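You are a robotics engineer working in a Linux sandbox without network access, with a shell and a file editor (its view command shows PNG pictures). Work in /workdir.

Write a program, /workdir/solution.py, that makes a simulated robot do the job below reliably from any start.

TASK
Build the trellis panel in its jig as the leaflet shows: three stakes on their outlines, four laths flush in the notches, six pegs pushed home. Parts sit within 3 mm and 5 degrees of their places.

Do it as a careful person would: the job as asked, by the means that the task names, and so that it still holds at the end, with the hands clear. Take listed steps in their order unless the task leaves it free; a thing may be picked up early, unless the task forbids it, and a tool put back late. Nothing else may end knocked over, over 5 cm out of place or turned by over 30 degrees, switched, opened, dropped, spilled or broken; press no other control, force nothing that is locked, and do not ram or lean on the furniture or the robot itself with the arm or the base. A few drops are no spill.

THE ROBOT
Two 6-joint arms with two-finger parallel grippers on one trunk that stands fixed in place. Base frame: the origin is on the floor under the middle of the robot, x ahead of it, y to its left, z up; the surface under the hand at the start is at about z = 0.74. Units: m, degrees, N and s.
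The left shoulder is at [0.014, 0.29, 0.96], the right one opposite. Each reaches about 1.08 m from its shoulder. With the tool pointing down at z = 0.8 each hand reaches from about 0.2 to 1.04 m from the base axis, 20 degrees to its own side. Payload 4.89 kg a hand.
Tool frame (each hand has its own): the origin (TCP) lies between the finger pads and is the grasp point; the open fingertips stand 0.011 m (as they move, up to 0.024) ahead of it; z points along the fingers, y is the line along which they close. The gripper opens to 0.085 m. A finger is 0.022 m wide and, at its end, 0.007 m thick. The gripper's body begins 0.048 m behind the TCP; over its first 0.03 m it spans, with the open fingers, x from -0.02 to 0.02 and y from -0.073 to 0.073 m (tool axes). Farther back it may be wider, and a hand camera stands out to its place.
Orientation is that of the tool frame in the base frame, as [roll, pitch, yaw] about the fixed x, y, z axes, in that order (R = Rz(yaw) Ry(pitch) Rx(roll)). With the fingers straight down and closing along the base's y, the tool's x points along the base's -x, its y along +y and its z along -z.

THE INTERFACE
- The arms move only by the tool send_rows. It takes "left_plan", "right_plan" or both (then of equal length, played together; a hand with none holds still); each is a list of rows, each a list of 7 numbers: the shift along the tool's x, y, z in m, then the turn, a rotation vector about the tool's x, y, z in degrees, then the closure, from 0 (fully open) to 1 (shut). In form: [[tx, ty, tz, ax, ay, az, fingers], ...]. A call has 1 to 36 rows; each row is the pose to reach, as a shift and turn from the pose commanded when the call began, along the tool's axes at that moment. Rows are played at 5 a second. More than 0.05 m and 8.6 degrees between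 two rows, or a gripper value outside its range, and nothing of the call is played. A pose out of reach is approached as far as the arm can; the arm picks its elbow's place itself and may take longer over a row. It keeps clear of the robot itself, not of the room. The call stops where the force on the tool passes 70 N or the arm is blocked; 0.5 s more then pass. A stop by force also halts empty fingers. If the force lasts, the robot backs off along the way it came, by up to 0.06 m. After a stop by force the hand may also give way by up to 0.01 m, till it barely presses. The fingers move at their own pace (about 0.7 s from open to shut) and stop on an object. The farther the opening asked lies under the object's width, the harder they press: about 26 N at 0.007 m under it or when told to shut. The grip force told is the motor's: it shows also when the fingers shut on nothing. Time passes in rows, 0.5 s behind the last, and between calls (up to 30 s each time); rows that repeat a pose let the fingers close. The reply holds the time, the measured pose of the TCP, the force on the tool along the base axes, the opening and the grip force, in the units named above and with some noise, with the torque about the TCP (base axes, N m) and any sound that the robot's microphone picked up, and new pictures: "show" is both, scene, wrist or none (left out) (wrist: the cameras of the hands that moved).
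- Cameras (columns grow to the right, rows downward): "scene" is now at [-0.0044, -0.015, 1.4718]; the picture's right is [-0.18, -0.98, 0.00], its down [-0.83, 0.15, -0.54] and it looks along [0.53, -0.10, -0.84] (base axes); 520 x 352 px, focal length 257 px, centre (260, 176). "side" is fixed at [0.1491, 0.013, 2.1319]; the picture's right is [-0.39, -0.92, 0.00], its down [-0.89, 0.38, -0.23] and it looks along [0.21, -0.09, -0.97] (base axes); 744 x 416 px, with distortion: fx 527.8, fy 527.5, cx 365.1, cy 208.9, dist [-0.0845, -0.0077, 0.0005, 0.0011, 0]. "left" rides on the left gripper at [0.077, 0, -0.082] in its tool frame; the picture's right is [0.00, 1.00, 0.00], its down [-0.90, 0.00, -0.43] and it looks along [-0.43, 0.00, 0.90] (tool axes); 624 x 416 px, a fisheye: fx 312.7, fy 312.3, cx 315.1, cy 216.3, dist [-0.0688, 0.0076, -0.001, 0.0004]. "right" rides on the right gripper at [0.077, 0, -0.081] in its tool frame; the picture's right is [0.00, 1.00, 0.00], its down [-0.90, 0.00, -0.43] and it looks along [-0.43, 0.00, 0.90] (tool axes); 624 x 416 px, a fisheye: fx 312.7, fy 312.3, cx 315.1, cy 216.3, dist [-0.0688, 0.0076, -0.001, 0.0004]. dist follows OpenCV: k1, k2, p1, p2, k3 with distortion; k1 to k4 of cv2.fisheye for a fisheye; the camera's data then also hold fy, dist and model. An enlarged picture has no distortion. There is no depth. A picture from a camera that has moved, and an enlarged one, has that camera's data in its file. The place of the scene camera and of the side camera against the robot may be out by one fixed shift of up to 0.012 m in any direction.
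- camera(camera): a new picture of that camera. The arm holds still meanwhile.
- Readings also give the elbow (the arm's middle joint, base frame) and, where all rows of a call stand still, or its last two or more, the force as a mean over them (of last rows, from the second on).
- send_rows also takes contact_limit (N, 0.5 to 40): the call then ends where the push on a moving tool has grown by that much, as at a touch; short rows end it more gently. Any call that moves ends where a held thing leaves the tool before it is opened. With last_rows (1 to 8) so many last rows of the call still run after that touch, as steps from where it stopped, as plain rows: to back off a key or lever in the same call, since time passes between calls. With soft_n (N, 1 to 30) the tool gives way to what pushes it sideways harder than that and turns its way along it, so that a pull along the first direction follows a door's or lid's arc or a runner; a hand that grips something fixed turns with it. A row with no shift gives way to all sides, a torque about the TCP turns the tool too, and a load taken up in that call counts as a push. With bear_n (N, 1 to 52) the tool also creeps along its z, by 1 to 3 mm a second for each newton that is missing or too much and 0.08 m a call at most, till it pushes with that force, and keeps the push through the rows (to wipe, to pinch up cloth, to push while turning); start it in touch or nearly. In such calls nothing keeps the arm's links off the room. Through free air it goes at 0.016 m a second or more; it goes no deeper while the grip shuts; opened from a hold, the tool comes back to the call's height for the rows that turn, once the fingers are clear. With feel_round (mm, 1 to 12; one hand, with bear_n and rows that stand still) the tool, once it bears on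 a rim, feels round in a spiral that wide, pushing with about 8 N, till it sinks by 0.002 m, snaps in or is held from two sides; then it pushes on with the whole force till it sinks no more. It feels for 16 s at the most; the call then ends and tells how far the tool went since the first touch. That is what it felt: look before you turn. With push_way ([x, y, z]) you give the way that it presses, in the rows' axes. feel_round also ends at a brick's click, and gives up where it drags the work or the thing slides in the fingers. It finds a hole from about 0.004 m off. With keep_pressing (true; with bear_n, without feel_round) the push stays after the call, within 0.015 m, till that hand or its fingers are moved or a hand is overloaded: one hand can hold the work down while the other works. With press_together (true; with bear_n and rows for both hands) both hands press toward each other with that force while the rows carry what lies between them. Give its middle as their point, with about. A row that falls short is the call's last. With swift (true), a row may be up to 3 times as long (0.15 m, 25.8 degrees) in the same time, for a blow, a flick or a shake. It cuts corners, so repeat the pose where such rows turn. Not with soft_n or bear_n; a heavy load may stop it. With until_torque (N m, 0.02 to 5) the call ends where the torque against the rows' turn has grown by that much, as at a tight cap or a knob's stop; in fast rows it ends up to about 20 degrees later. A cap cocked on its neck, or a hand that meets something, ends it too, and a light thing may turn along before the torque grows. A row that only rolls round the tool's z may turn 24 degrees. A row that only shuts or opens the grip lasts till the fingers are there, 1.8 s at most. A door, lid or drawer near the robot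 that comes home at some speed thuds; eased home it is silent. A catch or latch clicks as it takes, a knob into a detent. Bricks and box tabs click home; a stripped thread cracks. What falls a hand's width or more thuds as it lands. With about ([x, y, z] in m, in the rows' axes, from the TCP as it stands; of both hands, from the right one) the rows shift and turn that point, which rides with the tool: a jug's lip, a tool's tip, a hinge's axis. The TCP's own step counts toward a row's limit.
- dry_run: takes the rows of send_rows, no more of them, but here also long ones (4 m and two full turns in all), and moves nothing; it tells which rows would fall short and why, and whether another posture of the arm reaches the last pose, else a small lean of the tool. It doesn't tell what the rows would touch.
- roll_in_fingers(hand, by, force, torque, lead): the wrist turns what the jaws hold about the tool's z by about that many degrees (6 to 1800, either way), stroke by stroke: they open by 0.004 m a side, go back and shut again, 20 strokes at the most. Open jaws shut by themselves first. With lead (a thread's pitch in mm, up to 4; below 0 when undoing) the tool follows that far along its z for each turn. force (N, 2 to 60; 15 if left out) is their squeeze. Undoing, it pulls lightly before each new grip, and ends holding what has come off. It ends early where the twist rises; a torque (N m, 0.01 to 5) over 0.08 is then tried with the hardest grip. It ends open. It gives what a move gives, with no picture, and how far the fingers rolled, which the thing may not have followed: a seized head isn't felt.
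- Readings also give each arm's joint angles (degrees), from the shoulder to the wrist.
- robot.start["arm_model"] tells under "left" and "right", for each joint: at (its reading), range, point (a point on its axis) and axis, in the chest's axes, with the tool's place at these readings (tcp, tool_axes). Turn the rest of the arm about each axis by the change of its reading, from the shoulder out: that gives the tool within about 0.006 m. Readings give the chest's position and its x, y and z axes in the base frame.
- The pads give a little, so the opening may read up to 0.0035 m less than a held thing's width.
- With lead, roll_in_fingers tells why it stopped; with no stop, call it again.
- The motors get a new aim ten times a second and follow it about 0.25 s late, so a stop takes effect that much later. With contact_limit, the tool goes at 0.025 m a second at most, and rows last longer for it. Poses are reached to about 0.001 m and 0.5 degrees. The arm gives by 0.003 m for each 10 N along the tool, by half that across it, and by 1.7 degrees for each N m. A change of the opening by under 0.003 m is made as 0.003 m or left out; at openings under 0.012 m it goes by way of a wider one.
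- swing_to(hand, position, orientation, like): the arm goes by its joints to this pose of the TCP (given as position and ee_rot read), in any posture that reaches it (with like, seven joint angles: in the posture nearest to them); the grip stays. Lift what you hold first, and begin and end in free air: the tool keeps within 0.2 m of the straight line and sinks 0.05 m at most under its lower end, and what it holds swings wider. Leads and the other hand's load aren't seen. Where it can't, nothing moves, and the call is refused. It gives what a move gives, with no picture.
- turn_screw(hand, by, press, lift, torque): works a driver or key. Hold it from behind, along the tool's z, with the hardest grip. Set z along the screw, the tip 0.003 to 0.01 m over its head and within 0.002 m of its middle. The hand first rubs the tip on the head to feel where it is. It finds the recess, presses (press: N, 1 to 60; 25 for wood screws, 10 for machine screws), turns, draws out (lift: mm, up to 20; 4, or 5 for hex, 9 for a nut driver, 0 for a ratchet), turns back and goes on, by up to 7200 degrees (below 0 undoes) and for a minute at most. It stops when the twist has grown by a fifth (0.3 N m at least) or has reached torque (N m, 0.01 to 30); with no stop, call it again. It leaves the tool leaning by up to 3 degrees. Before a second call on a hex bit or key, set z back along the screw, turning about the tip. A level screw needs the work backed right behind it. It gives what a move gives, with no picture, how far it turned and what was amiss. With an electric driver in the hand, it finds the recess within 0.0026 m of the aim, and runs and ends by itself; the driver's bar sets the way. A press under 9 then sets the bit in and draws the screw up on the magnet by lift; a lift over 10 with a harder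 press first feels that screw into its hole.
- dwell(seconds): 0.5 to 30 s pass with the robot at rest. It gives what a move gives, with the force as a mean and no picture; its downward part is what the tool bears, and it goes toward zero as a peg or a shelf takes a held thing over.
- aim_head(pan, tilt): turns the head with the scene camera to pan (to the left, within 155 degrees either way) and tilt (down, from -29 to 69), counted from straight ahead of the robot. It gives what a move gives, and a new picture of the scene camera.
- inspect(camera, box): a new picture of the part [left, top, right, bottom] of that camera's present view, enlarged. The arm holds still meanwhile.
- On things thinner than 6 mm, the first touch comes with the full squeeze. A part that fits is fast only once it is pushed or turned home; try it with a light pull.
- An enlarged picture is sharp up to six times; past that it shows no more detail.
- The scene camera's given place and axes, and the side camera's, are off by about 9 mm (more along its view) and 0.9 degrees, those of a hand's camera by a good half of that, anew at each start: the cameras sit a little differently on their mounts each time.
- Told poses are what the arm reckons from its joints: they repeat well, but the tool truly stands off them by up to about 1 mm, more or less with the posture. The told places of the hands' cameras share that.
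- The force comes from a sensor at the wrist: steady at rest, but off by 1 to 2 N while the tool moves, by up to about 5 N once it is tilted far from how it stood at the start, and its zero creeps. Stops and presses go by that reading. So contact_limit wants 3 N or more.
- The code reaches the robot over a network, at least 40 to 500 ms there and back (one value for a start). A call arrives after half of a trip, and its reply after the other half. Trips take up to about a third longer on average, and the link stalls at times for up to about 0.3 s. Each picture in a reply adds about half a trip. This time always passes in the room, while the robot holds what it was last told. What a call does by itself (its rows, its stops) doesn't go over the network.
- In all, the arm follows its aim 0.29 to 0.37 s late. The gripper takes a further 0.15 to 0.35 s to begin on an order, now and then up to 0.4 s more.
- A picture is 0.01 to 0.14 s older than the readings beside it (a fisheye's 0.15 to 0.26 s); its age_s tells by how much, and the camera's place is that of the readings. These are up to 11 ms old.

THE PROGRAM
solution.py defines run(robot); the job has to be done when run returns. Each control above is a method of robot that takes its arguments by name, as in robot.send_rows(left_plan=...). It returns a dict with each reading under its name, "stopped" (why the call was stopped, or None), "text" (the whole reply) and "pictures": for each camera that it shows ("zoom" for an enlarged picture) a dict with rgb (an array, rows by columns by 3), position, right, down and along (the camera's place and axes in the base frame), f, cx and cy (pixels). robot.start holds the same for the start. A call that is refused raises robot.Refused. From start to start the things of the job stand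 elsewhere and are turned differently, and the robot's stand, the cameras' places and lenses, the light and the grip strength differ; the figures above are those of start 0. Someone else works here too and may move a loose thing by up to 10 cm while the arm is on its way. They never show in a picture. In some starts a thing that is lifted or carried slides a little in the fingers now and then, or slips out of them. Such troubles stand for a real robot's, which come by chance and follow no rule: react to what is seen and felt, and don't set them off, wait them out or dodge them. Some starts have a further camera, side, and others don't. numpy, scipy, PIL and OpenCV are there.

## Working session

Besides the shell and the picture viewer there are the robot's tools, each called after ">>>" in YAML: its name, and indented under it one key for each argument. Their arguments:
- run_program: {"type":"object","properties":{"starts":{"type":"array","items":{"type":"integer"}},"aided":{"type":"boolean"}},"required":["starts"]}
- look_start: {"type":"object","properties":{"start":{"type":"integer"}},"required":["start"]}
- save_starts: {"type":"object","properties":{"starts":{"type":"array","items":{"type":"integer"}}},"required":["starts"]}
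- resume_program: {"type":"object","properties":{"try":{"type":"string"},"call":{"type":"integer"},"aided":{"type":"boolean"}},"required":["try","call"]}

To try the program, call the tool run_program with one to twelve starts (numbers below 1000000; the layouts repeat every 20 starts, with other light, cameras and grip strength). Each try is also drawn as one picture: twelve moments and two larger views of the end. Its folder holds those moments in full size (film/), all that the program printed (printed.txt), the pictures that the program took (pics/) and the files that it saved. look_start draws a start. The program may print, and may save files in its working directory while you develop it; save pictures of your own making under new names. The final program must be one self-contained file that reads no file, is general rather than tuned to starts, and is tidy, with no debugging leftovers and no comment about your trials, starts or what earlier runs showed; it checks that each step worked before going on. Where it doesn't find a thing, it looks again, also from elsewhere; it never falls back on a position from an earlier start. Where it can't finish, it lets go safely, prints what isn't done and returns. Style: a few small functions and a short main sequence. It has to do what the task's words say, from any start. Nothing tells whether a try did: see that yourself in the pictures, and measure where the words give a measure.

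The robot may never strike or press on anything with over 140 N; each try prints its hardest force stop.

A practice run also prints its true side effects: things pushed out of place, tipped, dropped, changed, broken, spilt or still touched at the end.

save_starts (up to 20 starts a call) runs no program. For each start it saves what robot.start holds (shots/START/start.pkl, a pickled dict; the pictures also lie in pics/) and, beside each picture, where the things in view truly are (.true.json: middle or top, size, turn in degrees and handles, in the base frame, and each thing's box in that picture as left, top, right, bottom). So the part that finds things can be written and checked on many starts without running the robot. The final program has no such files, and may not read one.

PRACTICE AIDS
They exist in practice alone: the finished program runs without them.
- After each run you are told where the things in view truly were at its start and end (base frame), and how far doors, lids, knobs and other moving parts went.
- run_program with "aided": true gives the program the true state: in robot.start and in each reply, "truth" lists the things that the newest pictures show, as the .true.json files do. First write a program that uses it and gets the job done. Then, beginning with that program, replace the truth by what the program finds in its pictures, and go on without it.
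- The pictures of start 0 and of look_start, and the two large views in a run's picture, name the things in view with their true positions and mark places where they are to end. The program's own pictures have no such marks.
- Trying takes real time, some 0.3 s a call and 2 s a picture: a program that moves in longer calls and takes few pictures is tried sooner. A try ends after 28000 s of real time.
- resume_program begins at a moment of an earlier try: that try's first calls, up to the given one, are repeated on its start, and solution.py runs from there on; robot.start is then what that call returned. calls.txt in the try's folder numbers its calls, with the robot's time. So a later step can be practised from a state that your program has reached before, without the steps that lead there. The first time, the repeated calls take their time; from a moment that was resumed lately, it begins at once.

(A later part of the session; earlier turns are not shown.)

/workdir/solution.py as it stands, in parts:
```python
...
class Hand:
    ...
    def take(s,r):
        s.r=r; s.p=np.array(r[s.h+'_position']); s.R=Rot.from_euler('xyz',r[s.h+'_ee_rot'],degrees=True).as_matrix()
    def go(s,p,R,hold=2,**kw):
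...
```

```bash
cd /workdir; df -h . | tail -1; du -sh runs; mkdir -p src; cat > src/a_geom.py <<'E'
"""Builds the trellis panel in its jig: three stakes, two drilled laths, two long laths, six pegs.

Poses are 4x4 matrices in the base frame, lengths are metres and angles degrees.
A hand's frame has its origin at the TCP, z up the fingers, y along their closing
line and x away from the hand's camera. A part's frame is at its middle, with x along
a stake or lath (toward a stake's point) and z up (toward a peg's head). The jig's frame
is at the middle of its plate's top, with x toward the stakes' points.
"""
import itertools

import cv2
import numpy as np
from numpy.linalg import inv, norm
from scipy.ndimage import gaussian_filter1d, map_coordinates
from scipy.optimize import least_squares
from scipy.spatial import ConvexHull
from scipy.spatial.transform import Rotation

TABLE = 0.74
PLATE = 0.012
ROWS = (-0.06, 0.0, 0.06)
NOTCHES = (-0.15, -0.075, 0.0, 0.075)
DRILLED = (-0.15, 0.075)
TOOL_AXES = np.diag([-1.0, 1.0, -1.0, 1.0])


class Failed(Exception):
    """A step could not be done."""


# ---------------------------------------------------------------- geometry

def pose(x=0.0, y=0.0, z=0.0, yaw=0.0, pitch=0.0, roll=0.0):
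    return frame(Rotation.from_euler("xyz", [roll, pitch, yaw], degrees=True).as_matrix(), (x, y, z))


def frame(axes, origin):
    result = np.eye(4)
    result[:3, :3], result[:3, 3] = axes, origin
    return result


def nudge(step):
    """The pose made of a shift and a rotation vector in radians."""
    return frame(Rotation.from_rotvec(step[3:6]).as_matrix(), step[:3])


def offset(start, end):
    """The shift and the rotation vector from one pose to another, in the first one's axes."""
    step = inv(start) @ end
    return step[:3, 3], Rotation.from_matrix(step[:3, :3]).as_rotvec(degrees=True)


def apply(place, points):
    return np.asarray(points, float) @ place[:3, :3].T + place[:3, 3]


def heading(place):
    return np.degrees(np.arctan2(-place[0, 1], place[1, 1]))


def wrap(angle):
    return (angle + 180) % 360 - 180


def unit(vectors):
    return vectors / (norm(vectors, axis=-1, keepdims=True) + 1e-12)


def lattice(xs, ys, zs):
    return np.stack(np.meshgrid(xs, ys, zs, indexing="ij"), -1).astype(float)


def circle(radius, z=0.0, count=24):
    turn = np.linspace(0, 2 * np.pi, count, endpoint=False)
    return np.c_[radius * np.cos(turn), radius * np.sin(turn), np.full(count, z)]


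def ramp(value, low, high):
    return np.clip((value - low) / (high - low), 0, 1).astype(np.float32)

E
cat > src/b_view.py <<'E'

# ---------------------------------------------------------------- pictures

def told_place(picture):
    axes = np.column_stack([picture["right"], picture["down"], picture["along"]])
    return frame(Rotation.from_matrix(axes).as_matrix(), picture["position"])


class View:
    """A hand camera's picture. Its tones are redness over blue, redness over green and brightness, against the mat's."""

    def __init__(self, picture, hand_pose, opening, mount, mat_colour):
        self.picture, self.hand_pose, self.opening = picture, hand_pose, opening
        self.camera = hand_pose @ mount
        self.rgb = picture["rgb"].astype(np.float32)
        red, green, blue = np.moveaxis(np.log((self.rgb + 6) / (np.float32(mat_colour) + 6)), -1, 0)
        self.tones = np.dstack([red - blue, red - green, red])

    def project(self, points, camera=None):
        camera = self.camera if camera is None else camera
        lens = self.picture
        ray = (np.asarray(points) - camera[:3, 3]) @ camera[:3, :3]
        if lens.get("model") == "fisheye":
            aside = np.hypot(ray[..., 0], ray[..., 1]) + 1e-12
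            angle = np.arctan2(aside, ray[..., 2])
            scale = angle * np.polyval([*lens["dist"][::-1], 1], angle ** 2) / aside
        else:
            scale = 1 / np.maximum(ray[..., 2], 1e-6)
        return ray[..., :2] * scale[..., None] * (lens["f"], lens.get("fy", lens["f"])) + (lens["cx"], lens["cy"])

    def sample(self, image, points):
        """The values of a one-channel image at these points in space; zero outside it."""
        pixels = np.moveaxis(self.project(points), -1, 0)
        return map_coordinates(image, pixels[::-1], order=1, output=np.float32)

    def shows(self, points):
        """Whether these points are in the picture and not behind the hand's own fingers."""
        pixels = self.project(points)
        size = np.array(self.rgb.shape[1::-1])
        inside = np.all((pixels > 5) & (pixels < size - 6), -1)
        if self.picture.get("model") == "fisheye":
            inside &= norm(pixels - size / 2, axis=-1) < 0.47 * size[0]
        to_hand = inv(self.hand_pose)
        eye = apply(to_hand, self.camera[:3, 3])
        flat = flatten(apply(to_hand, points), eye)
        for solid in finger_solids(self.opening):
            inside &= ~within(ConvexHull(flatten(solid, eye)), flat)
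        return inside


def flatten(points, eye):
    """Central projection from the eye onto a level plane below it."""
    return (points[..., :2] - eye[:2]) / np.maximum(eye[2] - points[..., 2:], 1e-3)


def within(hull, flat):
    return np.all(flat @ hull.equations[:, :2].T + hull.equations[:, 2] < 0, -1)


def fingertip(opening):
    """How far the fingertips stand ahead of the TCP."""
    return float(np.interp(opening, (0, 0.02, 0.04, 0.06, 0.085), (0.0243, 0.024, 0.022, 0.0185, 0.011)))


def finger_solids(opening):
    """Corner points of the two pads, their linkages and the palm."""
    tip, half = -fingertip(opening), opening / 2
    solids = [lattice((-0.02, 0.02), (-0.07, 0.07), (0.044, 0.07))]
    for side in (-1, 1):
        solids.append(lattice((-0.012, 0.012), side * (half + np.array([0, 0.009])), (tip - 0.001, tip + 0.04)))
        solids.append(np.vstack([lattice((-0.015, 0.015), side * (half + np.array([0, 0.03])), (tip + 0.034,)),
                                 lattice((-0.02, 0.02), side * np.array([0.005, 0.075]), (0.05,))]))
    return [solid.reshape(-1, 3) for solid in solids]


def find_edges(view, points, along, blend, reach):
    """Searches across a projected contour for the nearest clear edge.

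    The blend of tones falls from the contour's left to its right, as seen from above.
    Without a blend, the edge is a thin dark line on white. Gives the places found,
    the directions of search and which searches found something.
    """
    pixels = view.project(points)
    tangent = unit(view.project(points + 1e-4 * along) - pixels)
    across = np.c_[-tangent[:, 1], tangent[:, 0]]
    steps = np.arange(-reach - 4, reach + 4.01, 0.25)
    image = view.tones @ np.float32((0, 0, 1) if blend is None else blend)
    track = pixels[:, None] + steps[:, None] * across[:, None]
    profile = np.mean([map_coordinates(image, np.moveaxis(track + k * tangent[:, None], -1, 0)[::-1], order=1)
                       for k in (-1, 0, 1)], 0)
    if blend is None:
        sides = np.array([np.roll(profile, 12, 1), np.roll(profile, -12, 1)])
        strength = 40 * gaussian_filter1d(profile, 3, order=2)
        fit = (sides.min(0) - profile > 0.05) & (np.ptp(sides, axis=0) < 0.3) & (sides.min(0) > 0.15)
    else:
        strength = -12 * gaussian_filter1d(profile, 3.5, order=1)
        fit = strength > 0.08
    fit &= (abs(steps) <= reach) & (strength >= np.roll(strength, 1, 1)) & (strength >= np.roll(strength, -1, 1))
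    best = np.argmax(fit * np.sqrt(abs(strength)) / (1 + (steps / reach) ** 2), 1)
    rows = np.arange(len(points))
    before, peak, after = (strength[rows, best + k] for k in (-1, 0, 1))
    shift = steps[best] + 0.25 * np.clip((before - after) / (2 * (before - 2 * peak + after) - 1e-9), -1, 1)
    return pixels + shift[:, None] * across, across, fit[rows, best]


# ---------------------------------------------------------------- the jig

def jig_height(points):
    """The height of the bare jig, or of the table beside it, at points in the jig's frame."""
    u, v = points[..., 0], abs(points[..., 1])
    stops = abs(abs(u) - 0.19) < 0.009
    guides = ((abs(u - 0.12) < 0.009) | (abs(u + 0.114) < 0.009)) & (abs((v + 0.03) % 0.06 - 0.03) > 0.0105)
    plate = np.where((abs(u) < 0.204) & (v < 0.087), 0.0, -PLATE)
    return np.where((stops | guides) & (v < 0.082), 0.008, plate)


def jig_outlines():
    """Points on the three printed outlines, and the lines' directions there."""
    lines = []
    for v in ROWS:
        lines.append(((-0.1783, v - 0.007), (-0.1783, v + 0.007), 10))
        for side in (-0.01, 0.01):
            lines += [((-0.172, v + side), (-0.135, v + side), 6), ((-0.095, v + side), (0.1, v + side), 20),
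                      ((0.1442, v + 0.9 * side), (0.1683, v + 0.3 * side), 10)]
    points = np.vstack([np.linspace((*a, 0), (*b, 0), count) for a, b, count in lines])
    along = np.vstack([np.tile(unit(np.subtract((*b, 0), (*a, 0))), (count, 1)) for a, b, count in lines])
    return points, along


def spot_jig(view):
    """The jig's rough pose from its colours, and how well they match."""
    ground = lattice(np.arange(0.2, 1.1, 0.004), np.arange(-0.7, 0.7, 0.004), [TABLE + PLATE])[:, :, 0]
    image = np.dstack([view.sample(view.rgb[..., channel], ground) for channel in range(3)])
    patch = lattice(*[np.arange(-0.24, 0.24, 0.004)] * 2, [0])[:, :, 0]
    colours = np.float32([(70, 100, 140), (210, 210, 210), (80, 130, 90)])
    results = []
    for yaw in range(50, 131, 2):
        local = apply(pose(yaw=-yaw), patch)
        rows, columns = np.nonzero((abs(local[..., 0]) < 0.216) & (abs(local[..., 1]) < 0.099))
        local = local[rows.min():rows.max() + 1, columns.min():columns.max() + 1]
        match = cv2.matchTemplate(image, colours[np.sign(jig_height(local)).astype(int) + 1], cv2.TM_CCOEFF_NORMED)
        corner = ground[np.unravel_index(match.argmax(), match.shape)]
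        results.append((pose(*corner - patch[rows.min(), columns.min()], yaw), match.max()))
    return max(results, key=lambda result: result[1])


def align_outlines(view, jig):
    """Shifts a rough pose of the jig to where most of its outlines fall on dark lines."""
    brightness = view.tones[..., 2]
    dark_lines = cv2.morphologyEx(brightness, cv2.MORPH_BLACKHAT, np.ones((7, 7), np.uint8))
    dark_lines = cv2.GaussianBlur(ramp(dark_lines, 0.05, 0.25), (0, 0), 1)
    points = jig_outlines()[0][::2]
    shifts = lattice(np.arange(-0.012, 0.013, 0.003), np.arange(-0.012, 0.0121, 0.001),
                     np.arange(-0.018, 0.019, 0.006)).reshape(-1, 1, 3)
    results = []
    for yaw in (-1.5, -0.75, 0, 0.75, 1.5):
        match = view.sample(dark_lines, apply(jig @ pose(yaw=yaw), points + shifts)).mean(1)
        results.append((jig @ pose(yaw=yaw) @ pose(*shifts[match.argmax(), 0]), match.max()))
    return max(results, key=lambda result: result[1])


def calibrate(views, mount):
    """Finds the camera's true mount and the jig's pose together, from the outlines in several views."""
    points, along = jig_outlines()
    rough = spot_jig(views[0])[0]
    turned = max((pose(), pose(yaw=180)), key=lambda turn: align_outlines(views[0], rough @ turn)[1])
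    guesses = [align_outlines(view, spot_jig(view)[0] @ turned)[0] for view in views]
    first, step = guesses[0], np.zeros(12)

    def errors(step):
        places = apply(first @ nudge(step[:6]), points)
        gaps = [((view.project(places, view.hand_pose @ mount @ nudge(step[6:])) - found) * across).sum(1)[good]
                for view, (found, across, good) in zip(views, edges)]
        return np.concatenate([*gaps, 1e4 * step[3:5], 30 * step[6:9], 15 * step[9:]])

    for reach, loss in ((5, "soft_l1"), (4, "cauchy"), (2, "cauchy")):
        edges = [find_edges(view, apply(guess, points), along @ guess[:3, :3].T, None, reach)
                 for view, guess in zip(views, guesses)]
        step = least_squares(errors, step, loss=loss, f_scale=0.5, x_scale=1e-3, max_nfev=60).x
        guesses = [first @ nudge(step[:6])] * len(views)
        for view in views:
            view.camera = view.hand_pose @ mount @ nudge(step[6:])
    quality = np.sum(abs(errors(step)) < 1) / (len(points) * len(views))
    return mount @ nudge(step[6:]), guesses[0], quality

E
cat > src/d_hand.py <<'E'

# ---------------------------------------------------------------- the arms

class Hand:
    """One arm with its gripper and camera."""

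    def __init__(self, robot, name):
        self.robot, self.name = robot, name
        self.read(robot.start)
        self.closure = 0.0
        self.shoulder = np.add(robot.start["chest position"], robot.start["arm_model"][name]["point"][0])
        self.side = np.sign(self.shoulder[1])
        self.mount = inv(self.pose) @ told_place(robot.start["pictures"][name])
        self.mat_colour = np.full(3, 90.0)
        self.jig = None

    def read(self, reply):
        roll, pitch, yaw = reply[self.name + "_ee_rot"]
        self.pose = pose(*reply[self.name + "_position"], yaw, pitch, roll) @ TOOL_AXES
        self.opening = reply[self.name + "_width"]
        self.force = np.array(reply.get(self.name + "_mean force", reply[self.name + "_ft_force"]))
        self.reply = reply

    def stretch(self, place):
        """The distance from shoulder to wrist, and the bearing of the arm's plane, for a pose of the hand."""
        wrist = apply(place, (0, 0, 0.242)) - self.shoulder
        out = np.sqrt(max(wrist[0] ** 2 + wrist[1] ** 2 - 0.134 ** 2, 0))
        bearing = np.degrees(np.arctan2(wrist[1], wrist[0]) + self.side * np.arctan2(0.134, out))
        return np.hypot(max(out - 0.1, 0), wrist[2]), bearing

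    def reaches(self, place, limit=0.795):
        distance, bearing = self.stretch(place)
        return 0.165 < distance < limit and abs(wrap(heading(place) - bearing)) < 160

    def nearest(self, place):
        """The pose, shifted along the arm as far as is needed to reach it."""
        outward = unit((apply(place, (0, 0, 0.242)) - self.shoulder) * (1, 1, 0))
        shifted = (pose(*shift * outward) @ place for shift in sorted(np.arange(-0.5, 0.3, 0.01), key=abs))
        return next((option for option in shifted if self.reaches(option)), place)

    def path(self, goal, step):
        """Poses along a straight line to the goal; the wrist turns the way that its stops allow."""
        turns = [self.stretch(end)[1] + wrap(heading(end) - self.stretch(end)[1]) for end in (self.pose, goal)]
        leans = [pose(yaw=-turn)[:3, :3] @ end[:3, :3] for turn, end in zip(turns, (self.pose, goal))]
        lean = Rotation.from_matrix(leans[0].T @ leans[1]).as_rotvec()
        shift = goal[:3, 3] - self.pose[:3, 3]
        count = int(max(norm(shift) / step, (abs(turns[1] - turns[0]) + np.degrees(norm(lean))) / 7)) + 1
        return [pose(*self.pose[:3, 3] + share * shift, turns[0] + share * (turns[1] - turns[0]))
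                @ frame(leans[0], 0) @ nudge(np.r_[0, 0, 0, share * lean])
                for share in np.arange(1, count + 1) / count]

    def play(self, poses, **options):
        start = self.pose @ TOOL_AXES
        rows = [[*map(float, np.concatenate(offset(start, place @ TOOL_AXES))), self.closure] for place in poses]
        self.read(self.robot.send_rows(**{self.name + "_plan": rows}, **options))
        return not self.reply["stopped"]

    def move(self, goal, step=0.04, rest=0, **options):
        """Goes straight to the goal; false if something stopped the hand."""
        poses = self.path(goal, step)
        while len(poses) > 24:
            if not self.play(poses[:24], **options):
                return False
            poses = poses[24:]
        return self.play(poses + [goal] * rest, **options)

    def settle(self, goal, step=0.04):
        """Goes to the goal and takes out what error is left."""
        for _ in range(4):
            self.move(goal, step, rest=2)
            shift, turn = offset(self.pose, goal)
            if norm(shift) < 0.00035 and norm(turn) < 0.16:
                break

    def set_fingers(self, opening):
        self.closure = float(np.clip(1 - opening / 0.0853, 0, 1))
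        self.play([self.pose] * 3)

    def look(self):
        self.play([self.pose] * 2, show="wrist")
        return View(self.reply["pictures"][self.name], self.pose, self.opening, self.mount, self.mat_colour)

    def magnify(self, view, point, size):
        """An enlarged picture of what the hand's present view shows around a point."""
        middle = np.clip(view.project(point), size / 2, np.array(view.rgb.shape[1::-1]) - size / 2)
        box = [int(edge) for edge in (*middle - size / 2, *middle + size / 2)]
        picture = self.robot.inspect(camera=self.name, box=box)["pictures"]["zoom"]
        mount = self.mount @ inv(told_place(view.picture)) @ told_place(picture)
        return View(picture, view.hand_pose, view.opening, mount, self.mat_colour)


def aimed(point, distance, yaw=0.0, pitch=0.0, roll=0.0):
    """The hand's pose from which its camera sees a point from that far, a little above the picture's middle."""
    return pose(*point, yaw, pitch, roll) @ pose(0.077 - 0.2 * distance, 0, 0.98 * distance - 0.082)

E
cat > src/dev.py <<'E'


import pickle as _pk, time as _tm
np.set_printoptions(precision=2, suppress=True, linewidth=170)
class _Rec:
    def __init__(s, robot):
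        s.robot = robot; s.start = robot.start; s.Refused = robot.Refused; s.log = []; s.add('start', {}, robot.start)
    def add(s, n, kw, r):
        q = dict(r); q['pictures'] = {c: {k: (cv2.imencode('.png', v)[1] if k == 'rgb' else v) for k, v in p.items()} for c, p in r.get('pictures', {}).items()}
        s.log.append((n, kw, q))
    def __getattr__(s, n):
        def f(**kw):
            r = getattr(s.robot, n)(**kw); s.add(n, kw, r); return r
        return f
_run = run
def run(robot):
    global REC
    REC = rec = _Rec(robot)
    try: _run(rec)
    finally: _pk.dump(rec.log, open('log.pkl', 'wb'))
E
cat > src/exp1.py <<'E'
CALIBRATION = ((0, 0.27, 0, 15, 0), (0, 0.2, -90, 10, 0), (0.04, 0.19, -80, -20, 0), (0.08, 0.17, -30, 0, 15), (0, 0.2, 0, -22, 0),
               (-0.08, 0.17, 30, 0, -15), (-0.04, 0.19, 80, -20, 0), (0, 0.2, 90, 25, 0))
def run(robot):
    L,R=Hand(robot,'left'),Hand(robot,'right')
    for h in (L,R): h.move(pose(*h.pose[:2,3],1.1)); h.move(pose(.42,.62*h.side,1.08))
    R.move(aimed((.62,-.05,TABLE),.48,0,10)); J,sc=spot_jig(R.look()); print(J[:3,3],sc)
    for h in (L,R):
        V=[]
        for dy,d,yaw,pitch,roll in CALIBRATION:
            h.move(h.nearest(aimed(J[:3,3]+(-.02,dy,0),d,yaw,pitch,roll)),rest=1); V.append(h.look())
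        h.mount,h.jig,q=calibrate(V,h.mount); print(h.name,h.jig[:3,3]*1000,heading(h.jig),h.mount[:3,3]*1000,q)
        c=h.jig[:3,3]
        h.move(pose(c[0],c[1],.82))
        for w in ((.085,.06,.04,.03,.02,.0) if h is R else (.03,0)):
            h.set_fingers(w); h.settle(pose(c[0],c[1],.752+fingertip(w)+.004)); h.look()
            p=h.pose.copy(); f0=h.force
            ok=h.move(pose(z=-.008)@p,step=.0007,contact_limit=4); a=(h.pose[2,3],h.force-f0,h.reply['stopped'])
            h.play([h.pose]*3); b=(h.pose[2,3],h.force-f0)
            print(w,h.closure,h.opening,a,b,(h.pose[2,3]-.752)*1000)
            h.move(pose(z=.01)@p)
        print(h.reply['text'][:10])
        h.move(pose(c[0],c[1],.9)); 
        if h is R:
            for g in [pose(.3,-.42,.78),pose(.28,-.35,.78),pose(.28,-.42,.78,90),pose(.28,-.42,.78,-90),pose(.26,-.45,.78),pose(.3,-.3,.78,90),pose(.28,-.1,.78,90),pose(.4,-.2,.765,90,58),pose(.4,-.2,.765,-90,58),pose(.4,-.2,.765,0,58),pose(.5,-.29,.79,0,-35),pose(.78,.14,.78),pose(.8,.14,.78)]:
                s=h.pose@TOOL_AXES
                r=robot.dry_run(right_plan=[[*map(float,np.concatenate(offset(s,g@TOOL_AXES))),0.]])
                print(g[:3,3],heading(g),np.array(h.stretch(g)),r['text'][:200])
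        h.move(pose(.42,.62*h.side,1.08))
E
cat src/a_geom.py src/b_view.py src/d_hand.py src/exp1.py src/dev.py > solution.py
```

```text
/dev/vda        252G  2.1G   80G   3% /
660M	runs
```

>>> run_program:
  starts: [12]

```text
start 12: the program ran to its end; ended at 216 s after 129 calls; force stops 0; side effects: none; picture: runs/007_start12/film.png
truly, at the start (base frame, m): notched stake middle [0.32, -0.05, 0.748], turned -90.0 degrees; notched stake middle [0.36, 0.003, 0.748], turned -90.0 degrees; notched stake middle [0.403, 0.002, 0.748], turned -90.0 degrees; drilled lath middle [0.474, 0.286, 0.748], turned -12.0 degrees; long lath middle [0.563, 0.215, 0.748], turned 8.0 degrees; long lath middle [0.61, 0.391, 0.748], turned -5.0 degrees; drilled lath middle [0.393, 0.379, 0.748], turned 175.0 degrees; wooden peg middle [0.376, -0.203, 0.754], turned 105.0 degrees; wooden peg middle [0.547, -0.249, 0.754], turned 93.0 degrees; wooden peg middle [0.425, -0.245, 0.747], turned -10.0 degrees; wooden peg middle [0.644, -0.392, 0.754], turned -16.0 degrees; wooden peg middle [0.419, -0.228, 0.754], turned -27.0 degrees; wooden peg middle [0.546, -0.301, 0.754], turned -84.0 degrees; wooden mallet middle [0.88, -0.45, 0.77], turned -78.0 degrees; leaflet middle [0.824, -0.05, 0.873], turned -85.0 degrees; masking tape middle [0.87, 0.41, 0.752], turned -90.0 degrees
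truly, at the end (base frame, m): notched stake middle [0.32, -0.05, 0.748], turned -90.0 degrees; notched stake middle [0.36, 0.003, 0.748], turned -90.0 degrees; notched stake middle [0.403, 0.002, 0.748], turned -90.0 degrees; drilled lath middle [0.474, 0.286, 0.748], turned -12.0 degrees; long lath middle [0.563, 0.215, 0.748], turned 8.0 degrees; long lath middle [0.61, 0.391, 0.748], turned -5.0 degrees; drilled lath middle [0.393, 0.379, 0.748], turned 175.0 degrees; wooden peg middle [0.376, -0.203, 0.754], turned 105.0 degrees; wooden peg middle [0.547, -0.249, 0.754], turned 93.0 degrees; wooden peg middle [0.425, -0.245, 0.747], turned -10.0 degrees; wooden peg middle [0.644, -0.392, 0.754], turned -16.0 degrees; wooden peg middle [0.419, -0.228, 0.754], turned -27.0 degrees; wooden peg middle [0.546, -0.301, 0.754], turned -84.0 degrees; grooved post middle [0.432, 0.835, 0.811], turned 90.0 degrees; short side board middle [0.565, 0.796, 0.77], turned 0.0 degrees; short side board middle [0.565, 0.842, 0.77], turned 0.0 degrees
ay([0.01, 0.37, 0.77]), None) (np.float64(0.7593), array([-0.01,  0.24,  0.66])) 7.299999999999973
0.06 0.29660023446658856 0.0604 (np.float64(0.7665), array([ 0.4 , -0.26,  0.5 ]), None) (np.float64(0.7665), array([ 0.42, -0.37,  0.6 ])) 14.499999999999957
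0.04 0.5310668229777257 0.0405 (np.float64(0.7701), array([ 0.24, -0.13,  0.1 ]), None) (np.float64(0.7702), array([0.18, 0.  , 0.06])) 18.199999999999996
0.03 0.6483001172332943 0.0304 (np.float64(0.7711), array([ 0.26,  0.3 , -0.07]), None) (np.float64(0.771), array([ 0.03,  0.25, -0.18])) 19.000000000000018
0.02 0.7655334114888628 0.0204 (np.float64(0.7723), array([ 0.11, -0.13, -0.25]), None) (np.float64(0.7724), array([-0.1 , -0.17, -0.25])) 20.399999999999974
0.0 1.0 0.0 (np.float64(0.7718), array([0.34, 0.08, 0.44]), None) (np.float64(0.7719), array([ 0.19, -0.03,  0.53])) 19.900000000000027
clock: 208
[ 0.3  -0.42  0.78] -0.0 [  0.12 -33.98] right hand would fall short: row 1 (row 1: the arm would meet the robot's body; short by 0.043 m and 0.0 degrees; no clear posture reaches the last pose from here; it does with the tool turned by [-11
[ 0.28 -0.35  0.78] -0.0 [  0.11 -17.87] right hand would fall short: row 1 (row 1: the arm would meet the robot's body; short by 0.043 m and 0.0 degrees; another posture of the arm reaches the last pose)
[ 0.28 -0.42  0.78] 89.99999999999999 [  0.1  -37.57] right hand would fall short: row 1 (row 1: the arm would meet the robot's body; short by 0.067 m and 10.0 degrees; another posture of the arm reaches the last pose)
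[ 0.28 -0.42  0.78] -89.99999999999999 [  0.1  -37.57] right hand would fall short: row 1 (row 1: the arm would meet the robot's body; short by 0.067 m and 10.0 degrees; another posture of the arm reaches the last pose)
[ 0.26 -0.45  0.78] -0.0 [  0.08 -50.08] right hand would fall short: row 1 (row 1: the arm would meet the robot's body; short by 0.097 m and 0.0 degrees; another posture of the arm reaches the last pose)
[ 0.3  -0.3   0.78] 89.99999999999999 [ 0.15 -3.42] every row is in reach
[ 0.28 -0.1   0.78] 89.99999999999999 [ 0.27 35.3 ] every row is in reach
[ 0.4  -0.2   0.77] 89.99999999999999 [ 0.43 37.1 ] every row is in reach
[ 0.4  -0.2   0.77] -89.99999999999999 [  0.22 -20.72] every row is in reach
[ 0.4  -0.2   0.77] -0.0 [0.48 8.79] every row is in reach
[ 0.5  -0.29  0.79] 0.0 [ 0.2  -0.78] every row is in reach
[0.78 0.14 0.78] -0.0 [ 0.8  29.42] every row is in reach
[0.8  0.14 0.78] -0.0 [ 0.82 28.81] every row is in reach
```

```bash
cd /workdir; ls; ls src w runs; cat src/a_geom.py; cat src/b_view.py
```

```text
pics
runs
shots
solution.py
src
start0
w
runs:
002_start0
003_start0
004_start0
005_start0
005_start1
005_start2
005_start3
005_start4
005_start5
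005_start6
005_start7
005_start8
005_start9
006_start11
006_start12
006_start13
006_start15
006_start18
006_start19
007_start12

src:
a_geom.py
b_view.py
d_hand.py
dev.py
exp1.py

w:
C.pkl
a.png
b.png
ba.py
base.py
cam.py
col.py
data.py
f.png
meas.py
mont.py
sc0.png
sc1.png
sc2.png
sc3.png
truth.py
v1.py
x.npy
z0.png
z1.png
z2.png
"""Builds the trellis panel in its jig: three stakes, two drilled laths, two long laths, six pegs.

Poses are 4x4 matrices in the base frame, lengths are metres and angles degrees.
A hand's frame has its origin at the TCP, z up the fingers, y along their closing
line and x away from the hand's camera. A part's frame is at its middle, with x along
a stake or lath (toward a stake's point) and z up (toward a peg's head). The jig's frame
is at the middle of its plate's top, with x toward the stakes' points.
"""
import itertools

import cv2
import numpy as np
from numpy.linalg import inv, norm
from scipy.ndimage import gaussian_filter1d, map_coordinates
from scipy.optimize import least_squares
from scipy.spatial import ConvexHull
from scipy.spatial.transform import Rotation

TABLE = 0.74
PLATE = 0.012
ROWS = (-0.06, 0.0, 0.06)
NOTCHES = (-0.15, -0.075, 0.0, 0.075)
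DRILLED = (-0.15, 0.075)
TOOL_AXES = np.diag([-1.0, 1.0, -1.0, 1.0])


class Failed(Exception):
    """A step could not be done."""


# ---------------------------------------------------------------- geometry

def pose(x=0.0, y=0.0, z=0.0, yaw=0.0, pitch=0.0, roll=0.0):
    return frame(Rotation.from_euler("xyz", [roll, pitch, yaw], degrees=True).as_matrix(), (x, y, z))


def frame(axes, origin):
    result = np.eye(4)
    result[:3, :3], result[:3, 3] = axes, origin
    return result


def nudge(step):
    """The pose made of a shift and a rotation vector in radians."""
    return frame(Rotation.from_rotvec(step[3:6]).as_matrix(), step[:3])


def offset(start, end):
    """The shift and the rotation vector from one pose to another, in the first one's axes."""
    step = inv(start) @ end
    return step[:3, 3], Rotation.from_matrix(step[:3, :3]).as_rotvec(degrees=True)


def apply(place, points):
    return np.asarray(points, float) @ place[:3, :3].T + place[:3, 3]


def heading(place):
    return np.degrees(np.arctan2(-place[0, 1], place[1, 1]))


def wrap(angle):
    return (angle + 180) % 360 - 180


def unit(vectors):
    return vectors / (norm(vectors, axis=-1, keepdims=True) + 1e-12)


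def lattice(xs, ys, zs):
    return np.stack(np.meshgrid(xs, ys, zs, indexing="ij"), -1).astype(float)


def circle(radius, z=0.0, count=24):
    turn = np.linspace(0, 2 * np.pi, count, endpoint=False)
    return np.c_[radius * np.cos(turn), radius * np.sin(turn), np.full(count, z)]


def ramp(value, low, high):
    return np.clip((value - low) / (high - low), 0, 1).astype(np.float32)


# ---------------------------------------------------------------- pictures

def told_place(picture):
    axes = np.column_stack([picture["right"], picture["down"], picture["along"]])
    return frame(Rotation.from_matrix(axes).as_matrix(), picture["position"])


class View:
    """A hand camera's picture. Its tones are redness over blue, redness over green and brightness, against the mat's."""

    def __init__(self, picture, hand_pose, opening, mount, mat_colour):
        self.picture, self.hand_pose, self.opening = picture, hand_pose, opening
        self.camera = hand_pose @ mount
        self.rgb = picture["rgb"].astype(np.float32)
        red, green, blue = np.moveaxis(np.log((self.rgb + 6) / (np.float32(mat_colour) + 6)), -1, 0)
        self.tones = np.dstack([red - blue, red - green, red])

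    def project(self, points, camera=None):
        camera = self.camera if camera is None else camera
        lens = self.picture
        ray = (np.asarray(points) - camera[:3, 3]) @ camera[:3, :3]
        if lens.get("model") == "fisheye":
            aside = np.hypot(ray[..., 0], ray[..., 1]) + 1e-12
            angle = np.arctan2(aside, ray[..., 2])
            scale = angle * np.polyval([*lens["dist"][::-1], 1], angle ** 2) / aside
        else:
            scale = 1 / np.maximum(ray[..., 2], 1e-6)
        return ray[..., :2] * scale[..., None] * (lens["f"], lens.get("fy", lens["f"])) + (lens["cx"], lens["cy"])

    def sample(self, image, points):
        """The values of a one-channel image at these points in space; zero outside it."""
        pixels = np.moveaxis(self.project(points), -1, 0)
        return map_coordinates(image, pixels[::-1], order=1, output=np.float32)

    def shows(self, points):
        """Whether these points are in the picture and not behind the hand's own fingers."""
        pixels = self.project(points)
        size = np.array(self.rgb.shape[1::-1])
        inside = np.all((pixels > 5) & (pixels < size - 6), -1)
        if self.picture.get("model") == "fisheye":
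            inside &= norm(pixels - size / 2, axis=-1) < 0.47 * size[0]
        to_hand = inv(self.hand_pose)
        eye = apply(to_hand, self.camera[:3, 3])
        flat = flatten(apply(to_hand, points), eye)
        for solid in finger_solids(self.opening):
            inside &= ~within(ConvexHull(flatten(solid, eye)), flat)
        return inside


def flatten(points, eye):
    """Central projection from the eye onto a level plane below it."""
    return (points[..., :2] - eye[:2]) / np.maximum(eye[2] - points[..., 2:], 1e-3)


def within(hull, flat):
    return np.all(flat @ hull.equations[:, :2].T + hull.equations[:, 2] < 0, -1)


def fingertip(opening):
    """How far the fingertips stand ahead of the TCP."""
    return float(np.interp(opening, (0, 0.02, 0.04, 0.06, 0.085), (0.0243, 0.024, 0.022, 0.0185, 0.011)))


def finger_solids(opening):
    """Corner points of the two pads, their linkages and the palm."""
    tip, half = -fingertip(opening), opening / 2
    solids = [lattice((-0.02, 0.02), (-0.07, 0.07), (0.044, 0.07))]
    for side in (-1, 1):
        solids.append(lattice((-0.012, 0.012), side * (half + np.array([0, 0.009])), (tip - 0.001, tip + 0.04)))
        solids.append(np.vstack([lattice((-0.015, 0.015), side * (half + np.array([0, 0.03])), (tip + 0.034,)),
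                                 lattice((-0.02, 0.02), side * np.array([0.005, 0.075]), (0.05,))]))
    return [solid.reshape(-1, 3) for solid in solids]


def find_edges(view, points, along, blend, reach):
    """Searches across a projected contour for the nearest clear edge.

    The blend of tones falls from the contour's left to its right, as seen from above.
    Without a blend, the edge is a thin dark line on white. Gives the places found,
    the directions of search and which searches found something.
    """
    pixels = view.project(points)
    tangent = unit(view.project(points + 1e-4 * along) - pixels)
    across = np.c_[-tangent[:, 1], tangent[:, 0]]
    steps = np.arange(-reach - 4, reach + 4.01, 0.25)
    image = view.tones @ np.float32((0, 0, 1) if blend is None else blend)
    track = pixels[:, None] + steps[:, None] * across[:, None]
    profile = np.mean([map_coordinates(image, np.moveaxis(track + k * tangent[:, None], -1, 0)[::-1], order=1)
                       for k in (-1, 0, 1)], 0)
    if blend is None:
        sides = np.array([np.roll(profile, 12, 1), np.roll(profile, -12, 1)])
        strength = 40 * gaussian_filter1d(profile, 3, order=2)
        fit = (sides.min(0) - profile > 0.05) & (np.ptp(sides, axis=0) < 0.3) & (sides.min(0) > 0.15)
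    else:
        strength = -12 * gaussian_filter1d(profile, 3.5, order=1)
        fit = strength > 0.08
    fit &= (abs(steps) <= reach) & (strength >= np.roll(strength, 1, 1)) & (strength >= np.roll(strength, -1, 1))
    best = np.argmax(fit * np.sqrt(abs(strength)) / (1 + (steps / reach) ** 2), 1)
    rows = np.arange(len(points))
    before, peak, after = (strength[rows, best + k] for k in (-1, 0, 1))
    shift = steps[best] + 0.25 * np.clip((before - after) / (2 * (before - 2 * peak + after) - 1e-9), -1, 1)
    return pixels + shift[:, None] * across, across, fit[rows, best]


# ---------------------------------------------------------------- the jig

def jig_height(points):
    """The height of the bare jig, or of the table beside it, at points in the jig's frame."""
    u, v = points[..., 0], abs(points[..., 1])
    stops = abs(abs(u) - 0.19) < 0.009
    guides = ((abs(u - 0.12) < 0.009) | (abs(u + 0.114) < 0.009)) & (abs((v + 0.03) % 0.06 - 0.03) > 0.0105)
    plate = np.where((abs(u) < 0.204) & (v < 0.087), 0.0, -PLATE)
    return np.where((stops | guides) & (v < 0.082), 0.008, plate)


def jig_outlines():
    """Points on the three printed outlines, and the lines' directions there."""
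    lines = []
    for v in ROWS:
        lines.append(((-0.1783, v - 0.007), (-0.1783, v + 0.007), 10))
        for side in (-0.01, 0.01):
            lines += [((-0.172, v + side), (-0.135, v + side), 6), ((-0.095, v + side), (0.1, v + side), 20),
                      ((0.1442, v + 0.9 * side), (0.1683, v + 0.3 * side), 10)]
    points = np.vstack([np.linspace((*a, 0), (*b, 0), count) for a, b, count in lines])
    along = np.vstack([np.tile(unit(np.subtract((*b, 0), (*a, 0))), (count, 1)) for a, b, count in lines])
    return points, along


def spot_jig(view):
    """The jig's rough pose from its colours, and how well they match."""
    ground = lattice(np.arange(0.2, 1.1, 0.004), np.arange(-0.7, 0.7, 0.004), [TABLE + PLATE])[:, :, 0]
    image = np.dstack([view.sample(view.rgb[..., channel], ground) for channel in range(3)])
    patch = lattice(*[np.arange(-0.24, 0.24, 0.004)] * 2, [0])[:, :, 0]
    colours = np.float32([(70, 100, 140), (210, 210, 210), (80, 130, 90)])
    results = []
    for yaw in range(50, 131, 2):
        local = apply(pose(yaw=-yaw), patch)
        rows, columns = np.nonzero((abs(local[..., 0]) < 0.216) & (abs(local[..., 1]) < 0.099))
        local = local[rows.min():rows.max() + 1, columns.min():columns.max() + 1]
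        match = cv2.matchTemplate(image, colours[np.sign(jig_height(local)).astype(int) + 1], cv2.TM_CCOEFF_NORMED)
        corner = ground[np.unravel_index(match.argmax(), match.shape)]
        results.append((pose(*corner - patch[rows.min(), columns.min()], yaw), match.max()))
    return max(results, key=lambda result: result[1])


def align_outlines(view, jig):
    """Shifts a rough pose of the jig to where most of its outlines fall on dark lines."""
    brightness = view.tones[..., 2]
    dark_lines = cv2.morphologyEx(brightness, cv2.MORPH_BLACKHAT, np.ones((7, 7), np.uint8))
    dark_lines = cv2.GaussianBlur(ramp(dark_lines, 0.05, 0.25), (0, 0), 1)
    points = jig_outlines()[0][::2]
    shifts = lattice(np.arange(-0.012, 0.013, 0.003), np.arange(-0.012, 0.0121, 0.001),
                     np.arange(-0.018, 0.019, 0.006)).reshape(-1, 1, 3)
    results = []
    for yaw in (-1.5, -0.75, 0, 0.75, 1.5):
        match = view.sample(dark_lines, apply(jig @ pose(yaw=yaw), points + shifts)).mean(1)
        results.append((jig @ pose(yaw=yaw) @ pose(*shifts[match.argmax(), 0]), match.max()))
    return max(results, key=lambda result: result[1])


def calibrate(views, mount):
    """Finds the camera's true mount and the jig's pose together, from the outlines in several views."""
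    points, along = jig_outlines()
    rough = spot_jig(views[0])[0]
    turned = max((pose(), pose(yaw=180)), key=lambda turn: align_outlines(views[0], rough @ turn)[1])
    guesses = [align_outlines(view, spot_jig(view)[0] @ turned)[0] for view in views]
    first, step = guesses[0], np.zeros(12)

    def errors(step):
        places = apply(first @ nudge(step[:6]), points)
        gaps = [((view.project(places, view.hand_pose @ mount @ nudge(step[6:])) - found) * across).sum(1)[good]
                for view, (found, across, good) in zip(views, edges)]
        return np.concatenate([*gaps, 1e4 * step[3:5], 30 * step[6:9], 15 * step[9:]])

    for reach, loss in ((5, "soft_l1"), (4, "cauchy"), (2, "cauchy")):
        edges = [find_edges(view, apply(guess, points), along @ guess[:3, :3].T, None, reach)
                 for view, guess in zip(views, guesses)]
        step = least_squares(errors, step, loss=loss, f_scale=0.5, x_scale=1e-3, max_nfev=60).x
        guesses = [first @ nudge(step[:6])] * len(views)
        for view in views:
            view.camera = view.hand_pose @ mount @ nudge(step[6:])
    quality = np.sum(abs(errors(step)) < 1) / (len(points) * len(views))
    return mount @ nudge(step[6:]), guesses[0], quality
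```

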